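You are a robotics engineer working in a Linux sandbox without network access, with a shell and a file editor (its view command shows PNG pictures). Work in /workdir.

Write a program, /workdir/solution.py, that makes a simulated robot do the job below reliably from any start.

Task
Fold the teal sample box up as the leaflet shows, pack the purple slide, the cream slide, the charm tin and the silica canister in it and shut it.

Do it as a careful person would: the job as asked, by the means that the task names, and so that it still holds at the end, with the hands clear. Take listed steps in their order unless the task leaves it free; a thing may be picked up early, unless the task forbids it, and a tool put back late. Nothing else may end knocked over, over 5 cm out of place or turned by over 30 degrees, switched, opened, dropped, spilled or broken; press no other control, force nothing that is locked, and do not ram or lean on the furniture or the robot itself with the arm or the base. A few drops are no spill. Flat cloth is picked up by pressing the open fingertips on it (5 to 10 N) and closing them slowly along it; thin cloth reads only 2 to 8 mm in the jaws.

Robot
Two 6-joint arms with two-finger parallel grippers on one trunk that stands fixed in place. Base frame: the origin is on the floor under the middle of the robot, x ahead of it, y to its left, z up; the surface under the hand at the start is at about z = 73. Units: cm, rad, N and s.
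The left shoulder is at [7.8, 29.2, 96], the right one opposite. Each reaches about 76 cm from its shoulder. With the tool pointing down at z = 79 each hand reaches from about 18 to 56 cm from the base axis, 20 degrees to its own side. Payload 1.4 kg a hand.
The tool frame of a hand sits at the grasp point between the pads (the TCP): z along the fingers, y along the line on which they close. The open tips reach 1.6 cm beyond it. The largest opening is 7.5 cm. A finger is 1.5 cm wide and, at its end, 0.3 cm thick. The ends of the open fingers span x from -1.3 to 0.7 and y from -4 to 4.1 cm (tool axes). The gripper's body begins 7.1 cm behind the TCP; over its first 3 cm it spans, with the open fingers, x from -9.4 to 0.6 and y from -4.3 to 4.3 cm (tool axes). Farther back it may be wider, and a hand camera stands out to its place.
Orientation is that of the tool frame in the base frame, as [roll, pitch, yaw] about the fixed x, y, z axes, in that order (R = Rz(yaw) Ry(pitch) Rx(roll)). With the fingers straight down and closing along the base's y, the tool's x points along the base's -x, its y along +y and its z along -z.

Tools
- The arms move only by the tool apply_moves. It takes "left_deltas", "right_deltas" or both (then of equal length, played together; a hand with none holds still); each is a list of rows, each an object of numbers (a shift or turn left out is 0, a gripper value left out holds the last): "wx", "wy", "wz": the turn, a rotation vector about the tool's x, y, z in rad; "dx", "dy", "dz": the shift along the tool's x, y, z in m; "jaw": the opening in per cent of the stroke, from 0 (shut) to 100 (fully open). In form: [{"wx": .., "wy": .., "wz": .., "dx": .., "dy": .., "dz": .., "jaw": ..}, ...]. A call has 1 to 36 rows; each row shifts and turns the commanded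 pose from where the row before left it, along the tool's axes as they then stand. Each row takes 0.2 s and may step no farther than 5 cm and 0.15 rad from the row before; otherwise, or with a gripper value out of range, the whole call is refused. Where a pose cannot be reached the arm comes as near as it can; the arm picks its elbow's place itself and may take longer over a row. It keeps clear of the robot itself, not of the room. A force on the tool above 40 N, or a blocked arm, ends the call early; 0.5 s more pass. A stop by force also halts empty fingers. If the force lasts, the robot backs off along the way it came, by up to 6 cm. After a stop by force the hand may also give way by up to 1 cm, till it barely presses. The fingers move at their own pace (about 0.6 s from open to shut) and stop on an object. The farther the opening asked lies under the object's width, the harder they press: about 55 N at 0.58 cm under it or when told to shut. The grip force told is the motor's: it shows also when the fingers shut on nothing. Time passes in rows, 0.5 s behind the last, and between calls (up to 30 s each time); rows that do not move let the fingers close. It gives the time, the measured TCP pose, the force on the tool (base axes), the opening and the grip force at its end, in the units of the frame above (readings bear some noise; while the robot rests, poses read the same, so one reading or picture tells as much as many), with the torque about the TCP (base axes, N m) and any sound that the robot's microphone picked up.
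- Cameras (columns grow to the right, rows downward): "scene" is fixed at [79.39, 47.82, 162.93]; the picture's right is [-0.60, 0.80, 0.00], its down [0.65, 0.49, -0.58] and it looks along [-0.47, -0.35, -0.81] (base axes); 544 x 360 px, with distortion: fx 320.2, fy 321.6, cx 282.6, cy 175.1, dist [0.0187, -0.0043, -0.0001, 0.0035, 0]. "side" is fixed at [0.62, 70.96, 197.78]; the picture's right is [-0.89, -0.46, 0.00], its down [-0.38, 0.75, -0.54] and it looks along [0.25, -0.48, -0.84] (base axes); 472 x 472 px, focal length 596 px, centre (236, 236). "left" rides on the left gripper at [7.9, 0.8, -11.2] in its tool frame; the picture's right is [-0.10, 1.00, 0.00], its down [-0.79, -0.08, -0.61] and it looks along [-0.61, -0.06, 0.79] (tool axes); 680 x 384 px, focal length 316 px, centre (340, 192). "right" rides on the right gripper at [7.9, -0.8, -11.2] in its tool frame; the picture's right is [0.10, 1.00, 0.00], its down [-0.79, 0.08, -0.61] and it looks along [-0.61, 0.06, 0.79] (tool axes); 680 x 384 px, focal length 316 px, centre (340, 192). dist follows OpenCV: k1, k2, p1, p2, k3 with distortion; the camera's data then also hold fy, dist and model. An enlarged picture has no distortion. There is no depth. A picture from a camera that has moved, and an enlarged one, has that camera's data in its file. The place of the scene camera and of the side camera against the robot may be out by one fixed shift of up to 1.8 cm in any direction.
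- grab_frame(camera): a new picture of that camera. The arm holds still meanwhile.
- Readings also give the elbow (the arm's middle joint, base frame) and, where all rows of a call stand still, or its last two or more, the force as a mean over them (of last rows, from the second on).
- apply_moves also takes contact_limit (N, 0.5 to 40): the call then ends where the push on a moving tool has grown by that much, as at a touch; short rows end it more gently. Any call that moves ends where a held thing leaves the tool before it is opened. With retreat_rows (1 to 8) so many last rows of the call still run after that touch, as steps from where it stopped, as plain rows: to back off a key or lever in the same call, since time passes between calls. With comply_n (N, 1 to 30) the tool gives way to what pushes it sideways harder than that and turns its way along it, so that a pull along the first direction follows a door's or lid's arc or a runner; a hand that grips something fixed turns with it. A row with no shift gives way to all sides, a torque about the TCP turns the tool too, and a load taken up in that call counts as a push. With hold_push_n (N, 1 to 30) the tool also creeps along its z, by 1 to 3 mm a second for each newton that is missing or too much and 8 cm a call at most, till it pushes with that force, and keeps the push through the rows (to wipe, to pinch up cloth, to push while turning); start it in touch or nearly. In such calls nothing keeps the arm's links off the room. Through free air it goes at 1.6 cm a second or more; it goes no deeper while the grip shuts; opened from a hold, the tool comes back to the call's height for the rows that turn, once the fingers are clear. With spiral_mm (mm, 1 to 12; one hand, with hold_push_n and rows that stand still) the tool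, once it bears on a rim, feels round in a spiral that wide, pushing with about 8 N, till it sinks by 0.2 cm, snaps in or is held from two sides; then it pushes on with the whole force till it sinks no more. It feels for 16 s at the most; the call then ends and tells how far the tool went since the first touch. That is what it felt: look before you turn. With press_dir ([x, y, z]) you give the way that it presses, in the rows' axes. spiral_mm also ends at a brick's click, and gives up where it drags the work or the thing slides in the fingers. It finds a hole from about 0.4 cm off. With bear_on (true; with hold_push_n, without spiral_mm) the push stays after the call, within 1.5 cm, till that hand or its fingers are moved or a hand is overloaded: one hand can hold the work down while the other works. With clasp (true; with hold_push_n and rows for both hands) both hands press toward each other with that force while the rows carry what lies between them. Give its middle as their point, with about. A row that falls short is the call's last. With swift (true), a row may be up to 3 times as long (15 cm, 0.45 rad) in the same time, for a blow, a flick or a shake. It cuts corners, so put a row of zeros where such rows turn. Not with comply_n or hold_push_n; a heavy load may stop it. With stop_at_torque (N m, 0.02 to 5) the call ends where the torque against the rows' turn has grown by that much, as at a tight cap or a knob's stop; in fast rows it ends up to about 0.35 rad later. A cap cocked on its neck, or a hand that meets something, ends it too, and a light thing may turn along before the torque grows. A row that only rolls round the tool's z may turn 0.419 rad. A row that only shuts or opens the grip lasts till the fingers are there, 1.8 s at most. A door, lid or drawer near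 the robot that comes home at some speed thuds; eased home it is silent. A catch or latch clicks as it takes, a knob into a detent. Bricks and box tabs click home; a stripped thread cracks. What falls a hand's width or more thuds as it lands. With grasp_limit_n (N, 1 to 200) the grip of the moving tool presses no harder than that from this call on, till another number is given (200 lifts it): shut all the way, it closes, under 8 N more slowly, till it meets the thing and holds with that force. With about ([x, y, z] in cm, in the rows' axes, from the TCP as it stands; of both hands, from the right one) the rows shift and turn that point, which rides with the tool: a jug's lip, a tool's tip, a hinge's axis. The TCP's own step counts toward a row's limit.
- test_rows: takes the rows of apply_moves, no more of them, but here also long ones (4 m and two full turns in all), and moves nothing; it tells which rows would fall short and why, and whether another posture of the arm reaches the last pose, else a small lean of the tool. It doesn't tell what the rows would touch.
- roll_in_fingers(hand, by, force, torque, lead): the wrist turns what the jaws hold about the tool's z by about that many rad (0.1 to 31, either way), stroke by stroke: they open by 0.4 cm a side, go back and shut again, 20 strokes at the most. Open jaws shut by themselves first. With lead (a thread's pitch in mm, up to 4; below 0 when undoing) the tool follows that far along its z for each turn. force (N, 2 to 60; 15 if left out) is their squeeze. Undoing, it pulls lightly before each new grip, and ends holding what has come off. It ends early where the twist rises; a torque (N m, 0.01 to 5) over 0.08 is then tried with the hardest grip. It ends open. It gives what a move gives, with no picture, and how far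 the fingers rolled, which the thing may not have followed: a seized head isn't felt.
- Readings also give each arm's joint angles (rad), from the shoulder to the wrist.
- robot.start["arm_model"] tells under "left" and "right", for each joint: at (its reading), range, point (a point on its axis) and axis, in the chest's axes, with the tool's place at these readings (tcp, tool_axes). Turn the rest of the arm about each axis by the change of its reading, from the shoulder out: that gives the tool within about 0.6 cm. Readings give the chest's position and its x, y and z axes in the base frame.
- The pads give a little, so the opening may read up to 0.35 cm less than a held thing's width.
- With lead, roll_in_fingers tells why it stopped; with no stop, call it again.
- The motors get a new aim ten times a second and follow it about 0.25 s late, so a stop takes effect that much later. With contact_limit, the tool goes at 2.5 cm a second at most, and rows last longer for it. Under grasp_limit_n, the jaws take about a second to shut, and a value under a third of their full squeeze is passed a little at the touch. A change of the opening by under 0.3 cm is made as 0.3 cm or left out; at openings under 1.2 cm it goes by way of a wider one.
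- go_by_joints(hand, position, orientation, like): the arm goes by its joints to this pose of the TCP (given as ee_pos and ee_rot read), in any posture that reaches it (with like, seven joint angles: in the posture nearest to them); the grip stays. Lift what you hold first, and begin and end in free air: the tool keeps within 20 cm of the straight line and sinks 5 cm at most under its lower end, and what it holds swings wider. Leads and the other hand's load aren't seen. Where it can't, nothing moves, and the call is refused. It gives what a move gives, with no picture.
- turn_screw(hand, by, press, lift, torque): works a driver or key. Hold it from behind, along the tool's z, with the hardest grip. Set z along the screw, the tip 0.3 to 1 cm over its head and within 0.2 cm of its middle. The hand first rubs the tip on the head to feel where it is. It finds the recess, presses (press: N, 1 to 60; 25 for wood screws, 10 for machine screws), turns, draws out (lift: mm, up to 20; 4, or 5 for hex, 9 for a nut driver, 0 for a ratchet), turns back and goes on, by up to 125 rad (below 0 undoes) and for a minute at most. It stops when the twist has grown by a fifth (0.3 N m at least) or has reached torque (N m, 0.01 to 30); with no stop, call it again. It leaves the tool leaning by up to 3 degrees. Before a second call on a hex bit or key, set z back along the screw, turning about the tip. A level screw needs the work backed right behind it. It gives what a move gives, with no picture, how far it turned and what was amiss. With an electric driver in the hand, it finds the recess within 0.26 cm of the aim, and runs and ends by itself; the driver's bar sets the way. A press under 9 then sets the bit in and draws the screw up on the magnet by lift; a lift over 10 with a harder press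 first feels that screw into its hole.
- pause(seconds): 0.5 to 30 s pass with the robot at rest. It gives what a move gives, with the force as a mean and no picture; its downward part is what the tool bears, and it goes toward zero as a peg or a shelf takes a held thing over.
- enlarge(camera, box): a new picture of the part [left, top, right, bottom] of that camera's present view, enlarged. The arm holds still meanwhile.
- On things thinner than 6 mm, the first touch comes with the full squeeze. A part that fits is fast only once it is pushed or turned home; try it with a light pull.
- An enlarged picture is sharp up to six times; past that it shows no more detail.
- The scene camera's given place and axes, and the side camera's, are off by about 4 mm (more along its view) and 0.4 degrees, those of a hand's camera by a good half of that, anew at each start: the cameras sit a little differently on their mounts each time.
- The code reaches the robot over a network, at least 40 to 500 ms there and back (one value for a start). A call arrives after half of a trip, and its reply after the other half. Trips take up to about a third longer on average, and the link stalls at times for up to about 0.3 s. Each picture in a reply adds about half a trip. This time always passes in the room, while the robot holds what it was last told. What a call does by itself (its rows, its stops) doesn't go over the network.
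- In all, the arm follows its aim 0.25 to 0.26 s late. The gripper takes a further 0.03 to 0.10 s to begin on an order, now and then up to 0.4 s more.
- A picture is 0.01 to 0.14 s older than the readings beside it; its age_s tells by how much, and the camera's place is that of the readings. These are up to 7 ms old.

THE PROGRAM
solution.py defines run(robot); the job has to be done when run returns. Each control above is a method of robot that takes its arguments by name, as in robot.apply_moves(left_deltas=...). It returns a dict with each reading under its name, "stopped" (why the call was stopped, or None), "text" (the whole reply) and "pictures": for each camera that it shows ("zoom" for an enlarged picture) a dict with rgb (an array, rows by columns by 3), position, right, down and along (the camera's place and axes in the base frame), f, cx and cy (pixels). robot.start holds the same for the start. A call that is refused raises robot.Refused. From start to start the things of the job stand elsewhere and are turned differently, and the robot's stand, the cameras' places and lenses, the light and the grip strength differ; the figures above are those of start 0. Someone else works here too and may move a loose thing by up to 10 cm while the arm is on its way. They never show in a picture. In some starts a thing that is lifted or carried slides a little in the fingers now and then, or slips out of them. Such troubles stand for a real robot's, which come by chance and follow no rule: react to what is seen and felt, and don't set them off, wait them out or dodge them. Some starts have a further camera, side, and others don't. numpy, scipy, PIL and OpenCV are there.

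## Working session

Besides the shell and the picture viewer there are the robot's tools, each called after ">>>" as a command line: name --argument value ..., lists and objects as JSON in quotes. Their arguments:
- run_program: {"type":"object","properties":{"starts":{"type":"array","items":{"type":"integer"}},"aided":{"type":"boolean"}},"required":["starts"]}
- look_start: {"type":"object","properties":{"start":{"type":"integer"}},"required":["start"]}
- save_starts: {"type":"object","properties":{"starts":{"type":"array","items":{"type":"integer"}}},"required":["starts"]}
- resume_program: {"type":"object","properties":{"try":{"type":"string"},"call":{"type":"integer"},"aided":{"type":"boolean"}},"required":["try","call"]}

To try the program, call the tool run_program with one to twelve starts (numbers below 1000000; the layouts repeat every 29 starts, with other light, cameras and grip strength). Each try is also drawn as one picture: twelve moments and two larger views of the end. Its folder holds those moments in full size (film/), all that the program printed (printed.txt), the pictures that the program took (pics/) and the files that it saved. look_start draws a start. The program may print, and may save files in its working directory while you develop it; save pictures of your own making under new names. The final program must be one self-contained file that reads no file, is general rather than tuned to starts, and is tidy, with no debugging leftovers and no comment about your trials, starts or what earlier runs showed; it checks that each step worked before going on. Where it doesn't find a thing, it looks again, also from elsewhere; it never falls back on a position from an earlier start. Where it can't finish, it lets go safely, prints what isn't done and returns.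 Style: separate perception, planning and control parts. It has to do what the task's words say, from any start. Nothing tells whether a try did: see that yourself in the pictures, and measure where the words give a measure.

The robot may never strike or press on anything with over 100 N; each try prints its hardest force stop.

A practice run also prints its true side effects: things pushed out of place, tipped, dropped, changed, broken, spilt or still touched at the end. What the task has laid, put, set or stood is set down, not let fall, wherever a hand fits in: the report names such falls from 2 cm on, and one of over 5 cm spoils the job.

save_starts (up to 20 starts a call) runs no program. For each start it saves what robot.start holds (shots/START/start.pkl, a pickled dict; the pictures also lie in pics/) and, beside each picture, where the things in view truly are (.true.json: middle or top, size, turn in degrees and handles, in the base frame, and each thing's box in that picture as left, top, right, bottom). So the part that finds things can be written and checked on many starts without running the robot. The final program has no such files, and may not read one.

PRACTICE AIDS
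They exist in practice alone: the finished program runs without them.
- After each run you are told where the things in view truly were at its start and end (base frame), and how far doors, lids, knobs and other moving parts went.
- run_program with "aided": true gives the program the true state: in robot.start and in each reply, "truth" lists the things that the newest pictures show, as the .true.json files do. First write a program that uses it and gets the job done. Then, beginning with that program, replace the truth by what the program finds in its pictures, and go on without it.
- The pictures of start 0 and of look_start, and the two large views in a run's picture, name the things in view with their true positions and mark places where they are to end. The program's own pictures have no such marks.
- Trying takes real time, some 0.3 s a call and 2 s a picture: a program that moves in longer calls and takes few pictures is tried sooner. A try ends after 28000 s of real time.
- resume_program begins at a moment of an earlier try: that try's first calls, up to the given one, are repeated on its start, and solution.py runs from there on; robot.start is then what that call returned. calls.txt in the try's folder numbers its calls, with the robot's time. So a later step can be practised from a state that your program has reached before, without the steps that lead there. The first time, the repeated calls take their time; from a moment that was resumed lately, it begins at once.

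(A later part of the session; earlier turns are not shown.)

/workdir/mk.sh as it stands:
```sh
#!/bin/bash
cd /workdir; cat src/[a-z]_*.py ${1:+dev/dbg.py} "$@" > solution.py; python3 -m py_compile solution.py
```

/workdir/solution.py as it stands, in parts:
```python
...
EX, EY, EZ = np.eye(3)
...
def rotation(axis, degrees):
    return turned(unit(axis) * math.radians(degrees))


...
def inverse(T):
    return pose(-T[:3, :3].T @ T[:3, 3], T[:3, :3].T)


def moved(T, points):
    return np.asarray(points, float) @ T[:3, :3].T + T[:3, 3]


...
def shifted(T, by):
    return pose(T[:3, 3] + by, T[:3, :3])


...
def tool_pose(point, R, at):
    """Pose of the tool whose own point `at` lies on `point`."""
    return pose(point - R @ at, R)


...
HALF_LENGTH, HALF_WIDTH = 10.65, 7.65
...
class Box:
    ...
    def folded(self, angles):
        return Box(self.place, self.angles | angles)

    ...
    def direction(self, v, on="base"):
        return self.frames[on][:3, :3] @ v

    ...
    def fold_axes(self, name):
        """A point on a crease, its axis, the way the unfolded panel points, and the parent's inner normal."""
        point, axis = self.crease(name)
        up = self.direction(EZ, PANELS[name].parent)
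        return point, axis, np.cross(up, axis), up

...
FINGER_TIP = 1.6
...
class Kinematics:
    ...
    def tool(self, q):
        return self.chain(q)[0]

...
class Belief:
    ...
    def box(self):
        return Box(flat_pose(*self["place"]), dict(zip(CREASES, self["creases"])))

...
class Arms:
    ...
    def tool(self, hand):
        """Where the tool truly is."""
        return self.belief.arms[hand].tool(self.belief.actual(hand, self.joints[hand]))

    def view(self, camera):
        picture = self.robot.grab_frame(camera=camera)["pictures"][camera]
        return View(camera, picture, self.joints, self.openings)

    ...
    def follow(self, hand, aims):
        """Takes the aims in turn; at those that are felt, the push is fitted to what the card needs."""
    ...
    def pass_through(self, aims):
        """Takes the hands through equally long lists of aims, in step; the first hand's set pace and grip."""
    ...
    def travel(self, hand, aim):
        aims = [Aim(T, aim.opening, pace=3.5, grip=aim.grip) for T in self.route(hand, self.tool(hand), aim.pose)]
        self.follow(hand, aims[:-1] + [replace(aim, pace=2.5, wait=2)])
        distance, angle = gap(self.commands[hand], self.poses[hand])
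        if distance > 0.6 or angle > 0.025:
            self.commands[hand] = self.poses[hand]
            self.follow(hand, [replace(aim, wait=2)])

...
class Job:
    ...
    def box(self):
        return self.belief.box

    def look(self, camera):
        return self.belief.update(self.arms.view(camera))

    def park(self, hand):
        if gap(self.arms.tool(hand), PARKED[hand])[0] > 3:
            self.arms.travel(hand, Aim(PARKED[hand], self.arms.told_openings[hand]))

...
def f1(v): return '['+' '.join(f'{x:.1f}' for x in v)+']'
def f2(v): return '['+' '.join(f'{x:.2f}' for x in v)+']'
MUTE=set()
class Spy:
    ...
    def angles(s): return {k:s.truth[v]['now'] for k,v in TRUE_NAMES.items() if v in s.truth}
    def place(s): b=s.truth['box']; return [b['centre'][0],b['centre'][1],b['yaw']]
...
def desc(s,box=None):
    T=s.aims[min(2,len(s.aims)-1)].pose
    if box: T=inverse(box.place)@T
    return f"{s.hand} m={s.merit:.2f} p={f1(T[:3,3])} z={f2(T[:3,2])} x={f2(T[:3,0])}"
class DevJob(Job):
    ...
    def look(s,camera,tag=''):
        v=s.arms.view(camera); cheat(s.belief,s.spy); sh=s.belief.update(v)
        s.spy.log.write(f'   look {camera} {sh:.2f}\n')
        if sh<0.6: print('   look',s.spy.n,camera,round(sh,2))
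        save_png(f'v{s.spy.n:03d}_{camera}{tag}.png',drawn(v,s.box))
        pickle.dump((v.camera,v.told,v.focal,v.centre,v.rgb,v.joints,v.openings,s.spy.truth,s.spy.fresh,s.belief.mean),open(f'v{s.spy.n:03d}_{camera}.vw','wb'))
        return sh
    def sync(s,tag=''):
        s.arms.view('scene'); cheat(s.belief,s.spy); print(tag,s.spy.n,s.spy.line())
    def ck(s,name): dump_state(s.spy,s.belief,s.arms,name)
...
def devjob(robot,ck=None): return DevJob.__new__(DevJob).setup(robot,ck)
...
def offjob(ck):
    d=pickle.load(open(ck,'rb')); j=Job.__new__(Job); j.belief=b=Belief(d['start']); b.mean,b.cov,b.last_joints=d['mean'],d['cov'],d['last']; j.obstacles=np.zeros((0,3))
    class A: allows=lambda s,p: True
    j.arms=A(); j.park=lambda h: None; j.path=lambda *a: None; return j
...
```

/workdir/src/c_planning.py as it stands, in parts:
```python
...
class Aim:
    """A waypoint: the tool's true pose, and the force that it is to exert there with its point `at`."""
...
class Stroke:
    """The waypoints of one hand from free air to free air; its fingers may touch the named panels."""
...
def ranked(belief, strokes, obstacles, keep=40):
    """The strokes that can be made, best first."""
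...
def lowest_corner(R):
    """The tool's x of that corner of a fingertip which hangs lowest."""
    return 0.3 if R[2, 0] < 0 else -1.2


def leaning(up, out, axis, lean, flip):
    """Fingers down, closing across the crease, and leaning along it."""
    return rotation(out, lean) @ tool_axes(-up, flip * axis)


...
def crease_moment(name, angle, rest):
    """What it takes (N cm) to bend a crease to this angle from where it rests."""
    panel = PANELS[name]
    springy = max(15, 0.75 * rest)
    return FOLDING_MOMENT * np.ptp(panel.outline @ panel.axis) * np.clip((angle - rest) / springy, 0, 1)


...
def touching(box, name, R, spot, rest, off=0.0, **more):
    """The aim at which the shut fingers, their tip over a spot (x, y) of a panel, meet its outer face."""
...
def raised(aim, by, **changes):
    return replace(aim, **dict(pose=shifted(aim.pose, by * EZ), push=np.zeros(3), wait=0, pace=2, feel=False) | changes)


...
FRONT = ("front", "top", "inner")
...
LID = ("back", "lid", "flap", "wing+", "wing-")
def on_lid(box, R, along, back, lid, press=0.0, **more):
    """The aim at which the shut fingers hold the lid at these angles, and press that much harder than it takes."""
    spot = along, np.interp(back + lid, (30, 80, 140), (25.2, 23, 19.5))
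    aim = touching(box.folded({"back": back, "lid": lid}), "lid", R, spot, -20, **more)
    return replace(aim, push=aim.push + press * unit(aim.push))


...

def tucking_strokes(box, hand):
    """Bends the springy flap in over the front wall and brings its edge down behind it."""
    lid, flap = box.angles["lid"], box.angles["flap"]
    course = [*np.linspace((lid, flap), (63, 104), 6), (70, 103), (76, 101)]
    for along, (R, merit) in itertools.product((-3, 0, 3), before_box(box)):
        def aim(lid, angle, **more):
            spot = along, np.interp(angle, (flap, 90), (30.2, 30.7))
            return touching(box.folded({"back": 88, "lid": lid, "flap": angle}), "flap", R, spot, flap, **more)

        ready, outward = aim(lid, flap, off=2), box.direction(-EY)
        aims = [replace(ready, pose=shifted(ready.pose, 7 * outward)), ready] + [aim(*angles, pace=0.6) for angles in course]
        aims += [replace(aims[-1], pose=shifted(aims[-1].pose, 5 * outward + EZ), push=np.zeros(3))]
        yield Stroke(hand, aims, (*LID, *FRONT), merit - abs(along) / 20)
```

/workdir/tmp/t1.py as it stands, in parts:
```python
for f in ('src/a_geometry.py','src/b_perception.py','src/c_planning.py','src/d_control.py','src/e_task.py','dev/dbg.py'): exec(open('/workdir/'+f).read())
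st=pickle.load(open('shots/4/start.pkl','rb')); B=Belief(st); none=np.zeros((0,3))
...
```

View /workdir/runs/079_start4/m.png

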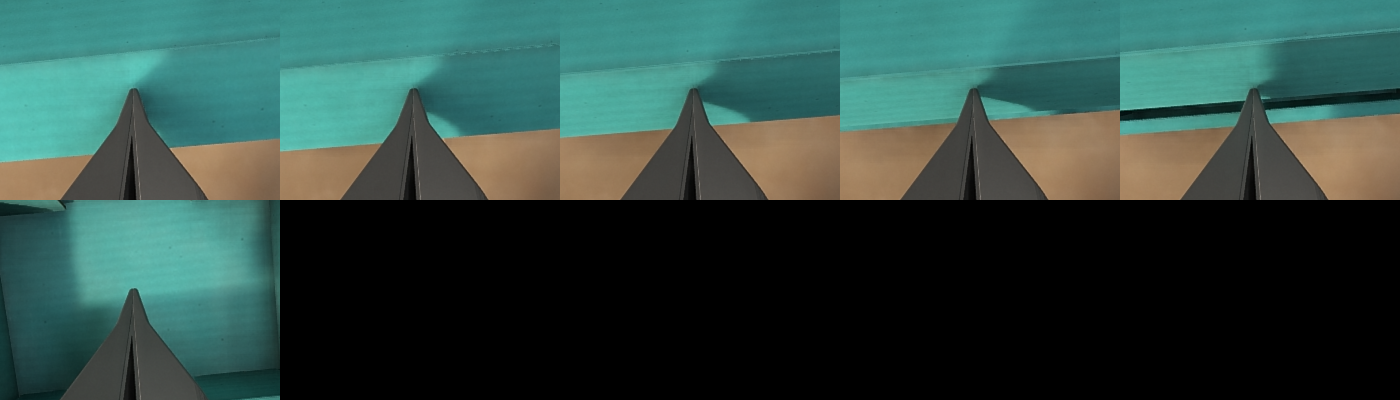

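```bash
cd /workdir && python - <<'E'
s=open('src/c_planning.py').read()
i=s.index('def tucking_strokes')
s=s[:i]+'''def tucking_strokes(box, hand):
    """Straddles the lid's front corner: one finger bends the springy flap in, the other brings the lid down."""
    point, axis, out, up = box.fold_axes("front")
    lid, flap = box.angles["lid"], box.angles["flap"]
    for along, lean, flip in itertools.product((-3, 0, 3), (-30, -15, 0, 15, 30), (1, -1)):
        upright = leaning(up, out, axis, lean, flip)

        def aim(back, lid, angle, opening=5.0, free=0.0, press=0.6, **more):
            shape = box.folded({"back": back, "lid": lid, "flap": angle})
            outer = shape.point(along, 27.87 + 3.0, -free, "flap")
            x, y, z = moved(inverse(shape.frames["lid"]), outer)
            inner = shape.point(along, y - math.sqrt(opening ** 2 - z ** 2), 0, "lid")
            R = rotation(axis, -math.degrees(math.asin((inner - outer) @ up / opening))) @ upright
            at = np.array([lowest_corner(R), np.sign(R[:, 1] @ out) * opening / 2, FINGER_TIP])
            bending = 0 if free else crease_moment("flap", angle, flap) / 3.0
            push = bending * shape.direction(EZ, "flap") + press * shape.direction(EZ, "lid")
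            return Aim(tool_pose(outer, R, at), opening, shape, push, at, **more)

        ready = aim(90, lid, flap, press=0)
        aims = [raised(ready, 5), raised(ready, 1.2), aim(90, lid + 1, flap + 8, pace=0.6, wait=1)]
        aims += [aim(*angles, pace=0.6) for angles in np.linspace((90, lid + 1, flap + 8), (87, 63, 104), 6)[1:]]
        aims += [aim(87, 70, 104, pace=0.6), aim(87, 77, 101, pace=0.6, wait=1)]
        aims += [aim(87, 77, 90, 6.5, 2.5, 1.5, wait=2)]
        aims += [aim(88, angle, 90, 6.5, 3.2, press, pace=0.6) for angle, press in ((84, 3), (90, 4), (92, 7), (90, 0))]
        yield Stroke(hand, aims + [raised(aims[-1], 1.5, pace=0.5), raised(aims[-1], 7)], (*LID, *FRONT),
                     -abs(lean) / 100 - abs(along) / 20)
'''
open('src/c_planning.py','w').write(s)
E
cat > dev/y1.py <<'E'
MUTE|={*FRONT,'side+','side-','front ear+','front ear-','back ear+','back ear-'}
NM=['back','lid','flap']
def show(j,i,a=None):
    j.arms.view('side'); t=j.spy.angles(); print(i,*([round(a.box.angles[n]) for n in NM] if a else []),'|',*[round(t[n]) for n in NM],f1(j.spy.place()),end=' ;; ')
def run(robot):
    j=devjob(robot,'/workdir/runs/077_start4/ck_half.pkl'); box=j.box
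    R=j.arms.tool('right')[:3,:3]
    tk=ranked(j.belief,tucking_strokes(j.box,'left'),j.obstacles)[0]; print(desc(tk,box))
    def stop(force,off=0,z=4.9,**more):
        a=touching(box.folded({'back':89}),'back',R,(0,HALF_WIDTH+z),90,off,**more); return replace(a,push=force*box.direction(-EY))
    a0=tk.aims[0]; out=replace(a0,pose=shifted(a0.pose,box.direction(-EY)*10))
    j.arms.travel('left',out); j.arms.follow('left',[replace(a0,wait=2)]); j.look('left')
    j.arms.follow('left',tk.aims[1:3]); show(j,'on')
    a=on_lid(box,R,0,90,54,off=2); a.push=np.zeros(3)
    j.arms.follow('right',[a]); show(j,'off')
    j.arms.follow('right',[raised(stop(0,1.5),3),stop(0,1.5),stop(0.5,pace=.6,wait=1)]); show(j,'stop'); j.ck('stop')
    for i,a in enumerate(tk.aims[3:]):
        f=max(0,a.push@box.direction(EY))
        j.arms.pass_through({'left':[a],'right':[stop(f,0 if i<12 else 1.5)]}); show(j,round(f,1),a)
        if j.spy.angles()['lid']<45: return
    j.park('left'); j.park('right'); j.spy.pause(seconds=20); j.sync(); j.ck('shut')
E
./mk.sh dev/y1.py; cat > tmp/t3.py <<'E'
exec(open('/workdir/solution.py').read())
j=offjob('/workdir/runs/077_start4/ck_half.pkl')
r=ranked(j.belief,tucking_strokes(j.box,'left'),j.obstacles); print(len(r),desc(r[0],j.box))
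for a in r[0].aims: M=inverse(j.box.place)@a.pose; print(f1(moved(M,a.at)[1:]),f1(moved(M,a.at*(1,-1,1))[1:]),f2(M[:3,2]),f1(a.push),f1(moved(inverse(j.box.place),a.box.point(0,32.87,0,'flap'))[1:]))
E
python tmp/t3.py
```

```text
9 left m=0.00 p=[-0.3 -4.2 14.8] z=[-0.00 -0.09 -1.00] x=[1.00 -0.00 -0.00]
[-6.8 19.1] [-1.9 18.3] [-0.00 -0.17 -0.99] [0.0 0.0 0.0] [-8.8 13.7]
[-6.8 15.3] [-1.9 14.5] [-0.00 -0.17 -0.99] [0.0 0.0 0.0] [-8.8 13.7]
[-6.9 13.5] [-1.9 13.0] [-0.00 -0.09 -1.00] [0.0 0.1 -1.2] [-8.7 12.8]
[-6.7 12.7] [-1.7 12.7] [-0.00 -0.01 -1.00] [-0.0 -0.6 -2.0] [-8.5 11.7]
[-6.5 12.0] [-1.5 12.3] [-0.00 0.06 -1.00] [-0.1 -1.5 -2.6] [-8.0 10.7]
[-6.2 11.4] [-1.2 11.9] [0.00 0.11 -0.99] [-0.1 -2.5 -2.7] [-7.4 9.8]
[-5.8 10.8] [-0.9 11.5] [-0.00 0.13 -0.99] [-0.1 -2.9 -2.1] [-6.7 9.0]
[-5.4 10.3] [-0.4 11.0] [-0.00 0.14 -0.99] [-0.2 -3.1 -1.5] [-5.9 8.4]
[-5.8 8.7] [-1.0 10.0] [-0.00 0.26 -0.97] [-0.2 -3.3 -1.1] [-6.1 6.7]
[-6.2 7.0] [-1.5 8.9] [0.00 0.38 -0.93] [-0.2 -3.4 -0.9] [-6.3 5.0]
[-9.1 7.8] [-2.8 9.3] [0.00 0.22 -0.98] [0.0 0.4 -1.4] [-7.3 5.2]
[-10.0 5.5] [-3.9 7.8] [0.00 0.35 -0.94] [0.0 0.4 -3.0] [-7.1 3.1]
[-9.9 3.7] [-4.1 6.6] [-0.00 0.45 -0.89] [0.0 0.1 -4.0] [-6.7 1.6]
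[-9.8 3.0] [-4.1 6.2] [0.00 0.48 -0.88] [0.0 0.0 -7.0] [-6.6 1.0]
[-9.9 3.7] [-4.1 6.6] [-0.00 0.45 -0.89] [0.0 0.0 -0.0] [-6.7 1.6]
[-9.9 5.2] [-4.1 8.1] [-0.00 0.45 -0.89] [0.0 0.0 0.0] [-6.7 1.6]
[-9.9 10.7] [-4.1 13.6] [-0.00 0.45 -0.89] [0.0 0.0 0.0] [-6.7 1.6]
```

```bash
cd /workdir && wc -l src/*.py dev/dbg.py dev/y1.py && cat dev/y1.py
```

```text
  342 src/a_geometry.py
  280 src/b_perception.py
  484 src/c_planning.py
  153 src/d_control.py
   91 src/e_task.py
  137 dev/dbg.py
   21 dev/y1.py
 1508 total
MUTE|={*FRONT,'side+','side-','front ear+','front ear-','back ear+','back ear-'}
NM=['back','lid','flap']
def show(j,i,a=None):
    j.arms.view('side'); t=j.spy.angles(); print(i,*([round(a.box.angles[n]) for n in NM] if a else []),'|',*[round(t[n]) for n in NM],f1(j.spy.place()),end=' ;; ')
def run(robot):
    j=devjob(robot,'/workdir/runs/077_start4/ck_half.pkl'); box=j.box
    R=j.arms.tool('right')[:3,:3]
    tk=ranked(j.belief,tucking_strokes(j.box,'left'),j.obstacles)[0]; print(desc(tk,box))
    def stop(force,off=0,z=4.9,**more):
        a=touching(box.folded({'back':89}),'back',R,(0,HALF_WIDTH+z),90,off,**more); return replace(a,push=force*box.direction(-EY))
    a0=tk.aims[0]; out=replace(a0,pose=shifted(a0.pose,box.direction(-EY)*10))
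    j.arms.travel('left',out); j.arms.follow('left',[replace(a0,wait=2)]); j.look('left')
    j.arms.follow('left',tk.aims[1:3]); show(j,'on')
    a=on_lid(box,R,0,90,54,off=2); a.push=np.zeros(3)
    j.arms.follow('right',[a]); show(j,'off')
    j.arms.follow('right',[raised(stop(0,1.5),3),stop(0,1.5),stop(0.5,pace=.6,wait=1)]); show(j,'stop'); j.ck('stop')
    for i,a in enumerate(tk.aims[3:]):
        f=max(0,a.push@box.direction(EY))
        j.arms.pass_through({'left':[a],'right':[stop(f,0 if i<12 else 1.5)]}); show(j,round(f,1),a)
        if j.spy.angles()['lid']<45: return
    j.park('left'); j.park('right'); j.spy.pause(seconds=20); j.sync(); j.ck('shut')
```

>>> resume_program --try "077_start4" --call 564 --aided true

```text
start 4: the program ran to its end; ended at 1347 s after 41 calls; force stops 0; side effects: none; picture: runs/080_start4/film.png
truly, at the start (base frame, cm): teal sample box middle [41.2, 5.8, 73.1], turned -179.0 degrees; purple slide middle [29.1, 44.7, 75.2], turned -108.0 degrees; teal sample box inside top [41.2, 5.6, 73.3], turned -179.0 degrees; cream slide middle [52.5, 45.4, 75.2], turned 34.0 degrees; charm tin middle [26.9, -25.5, 74.1], turned 13.0 degrees; silica canister middle [43.0, -36.8, 74.5], turned 57.0 degrees; teal sample box inner wall middle [41.0, 22.9, 73.1], turned to -0.0 degrees (shut 90.0, open 0.0); teal sample box right front ear middle [27.5, 15.8, 73.1], turned to -0.0 degrees (shut 90.0, open 0.0); teal sample box wall top middle [41.0, 19.7, 73.1], turned to -0.0 degrees (shut 90.0, open 0.0); teal sample box front wall middle [41.1, 16.4, 73.1], turned to -0.0 degrees (shut 90.0, open 0.0); teal sample box right side middle [27.6, 5.6, 73.1], turned to 0.0 degrees (shut 90.0, open 0.0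); teal sample box right back ear middle [27.8, -4.7, 73.1], turned to 0.0 degrees (shut 90.0, open 0.0); teal sample box right lid wing middle [29.1, -15.5, 73.1], turned to 0.0 degrees (shut 90.0, open 0.0); teal sample box left front ear middle [54.7, 16.2, 73.1], turned to -0.0 degrees (shut 90.0, open 0.0); teal sample box back wall middle [41.4, -4.8, 73.1], turned to -0.0 degrees (shut 90.0, open 0.0); teal sample box lid middle [41.5, -14.9, 73.1], turned to -0.0 degrees (shut 90.0, open 0.0)
truly, at the end (base frame, cm): teal sample box middle [37.4, 10.0, 73.1], turned -179.0 degrees; purple slide middle [29.1, 44.7, 75.2], turned -108.0 degrees; cream slide middle [52.5, 45.4, 75.2], turned 34.0 degrees; charm tin middle [26.0, -25.6, 74.1], turned 19.0 degrees; silica canister middle [43.0, -36.8, 74.5], turned 57.0 degrees; teal sample box wall top middle [37.3, 17.3, 79.1], turned to 83.7 degrees (shut 90.0, open 0.0); teal sample box lid flap middle [37.3, 16.3, 79.9], turned to 94.7 degrees (shut 90.0, open 0.0); teal sample box front wall middle [37.3, 17.7, 76.1], turned to 89.5 degrees (shut 90.0, open 0.0); teal sample box right lid wing middle [27.3, 9.7, 78.6], turned to 92.5 degrees (shut 90.0, open 0.0); teal sample box lid middle [37.4, 8.9, 80.7], turned to 79.6 degrees (shut 90.0, open 0.0); teal sample box right side middle [26.8, 9.9, 76.1], turned to 90.1 degrees (shut 90.0, open 0.0); teal sample box left lid wing middle [47.5, 9.9, 78.6], turned to 93.3 degrees (shut 90.0, open 0.0); teal sample box left side middle [48.0, 10.1, 76.1], turned to 90.1 degrees (shut 90.0, open 0.0); teal sample box back wall middle [37.5, 2.1, 76.1], turned to 86.8 degrees (shut 90.0, open 0.0)
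truly, parts that move: teal sample box inner wall turns from 90 (shut) to 0 (open) degrees: -0 at the start, -0 to 95.6 on the way, 95.5 at the end; teal sample box right front ear turns from 90 (shut) to 0 (open) degrees: -0 at the start, -0 to -0 on the way, -0 at the end; teal sample box wall top turns from 90 (shut) to 0 (open) degrees: -0 at the start, -0 to 83.7 on the way, 83.7 at the end; teal sample box front wall turns from 90 (shut) to 0 (open) degrees: -0 at the start, -0 to 90.4 on the way, 89.5 at the end; teal sample box right side turns from 90 (shut) to 0 (open) degrees: 0 at the start, 0 to 90.2 on the way, 90.1 at the end; teal sample box right back ear turns from 90 (shut) to 0 (open) degrees: 0 at the start, 0 to 0 on the way, 0 at the end; teal sample box right lid wing turns from 90 (shut) to 0 (open) degrees: 0 at the start, 0 to 92.5 on the way, 92.5 at the end; teal sample box left front ear turns from 90 (shut) to 0 (open) degrees: -0 at the start, -0 to -0 on the way, -0 at the end
left m=0.00 p=[-0.3 -4.2 14.8] z=[-0.00 -0.09 -1.00] x=[1.00 -0.00 -0.00]
on | 90 56 52 [37.8 8.3 177.0] ;; off | 90 56 52 [37.8 8.3 177.0] ;; stop | 90 56 52 [37.8 8.3 177.0] ;; CK stop call 573
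0.6 89 56 65 | 90 59 58 [37.8 8.2 177.0] ;; 1.5 89 58 75 | 90 61 68 [37.7 8.1 177.0] ;; 2.5 88 60 84 | 90 61 78 [37.8 8.1 177.0] ;; 2.9 88 61 94 | 90 62 86 [37.8 8.1 177.0] ;; 3.1 87 63 104 | 90 63 91 [37.8 8.1 177.0] ;; 3.3 87 70 104 | 90 69 95 [37.8 8.1 177.0] ;; 3.4 87 77 101 | 89 73 101 [37.4 8.2 179.0] ;; 0 87 77 90 | 86 75 95 [37.3 9.5 -179.0] ;; 0 88 84 90 | 87 80 95 [37.4 10.0 -179.0] ;; 0 88 90 90 | 87 80 95 [37.4 10.0 -179.0] ;; 0 88 92 90 | 87 80 95 [37.4 10.0 -179.0] ;; 0 88 90 90 | 87 80 95 [37.4 10.0 -179.0] ;; 0 88 90 90 | 87 80 95 [37.4 10.0 -179.0] ;; 0 88 90 90 | 87 80 95 [37.4 10.0 -179.0] ;;  605 [37.4 10.0 -179.0] back=87 lid=80 flap=95 w+=92 w-=93
CK shut call 605
```

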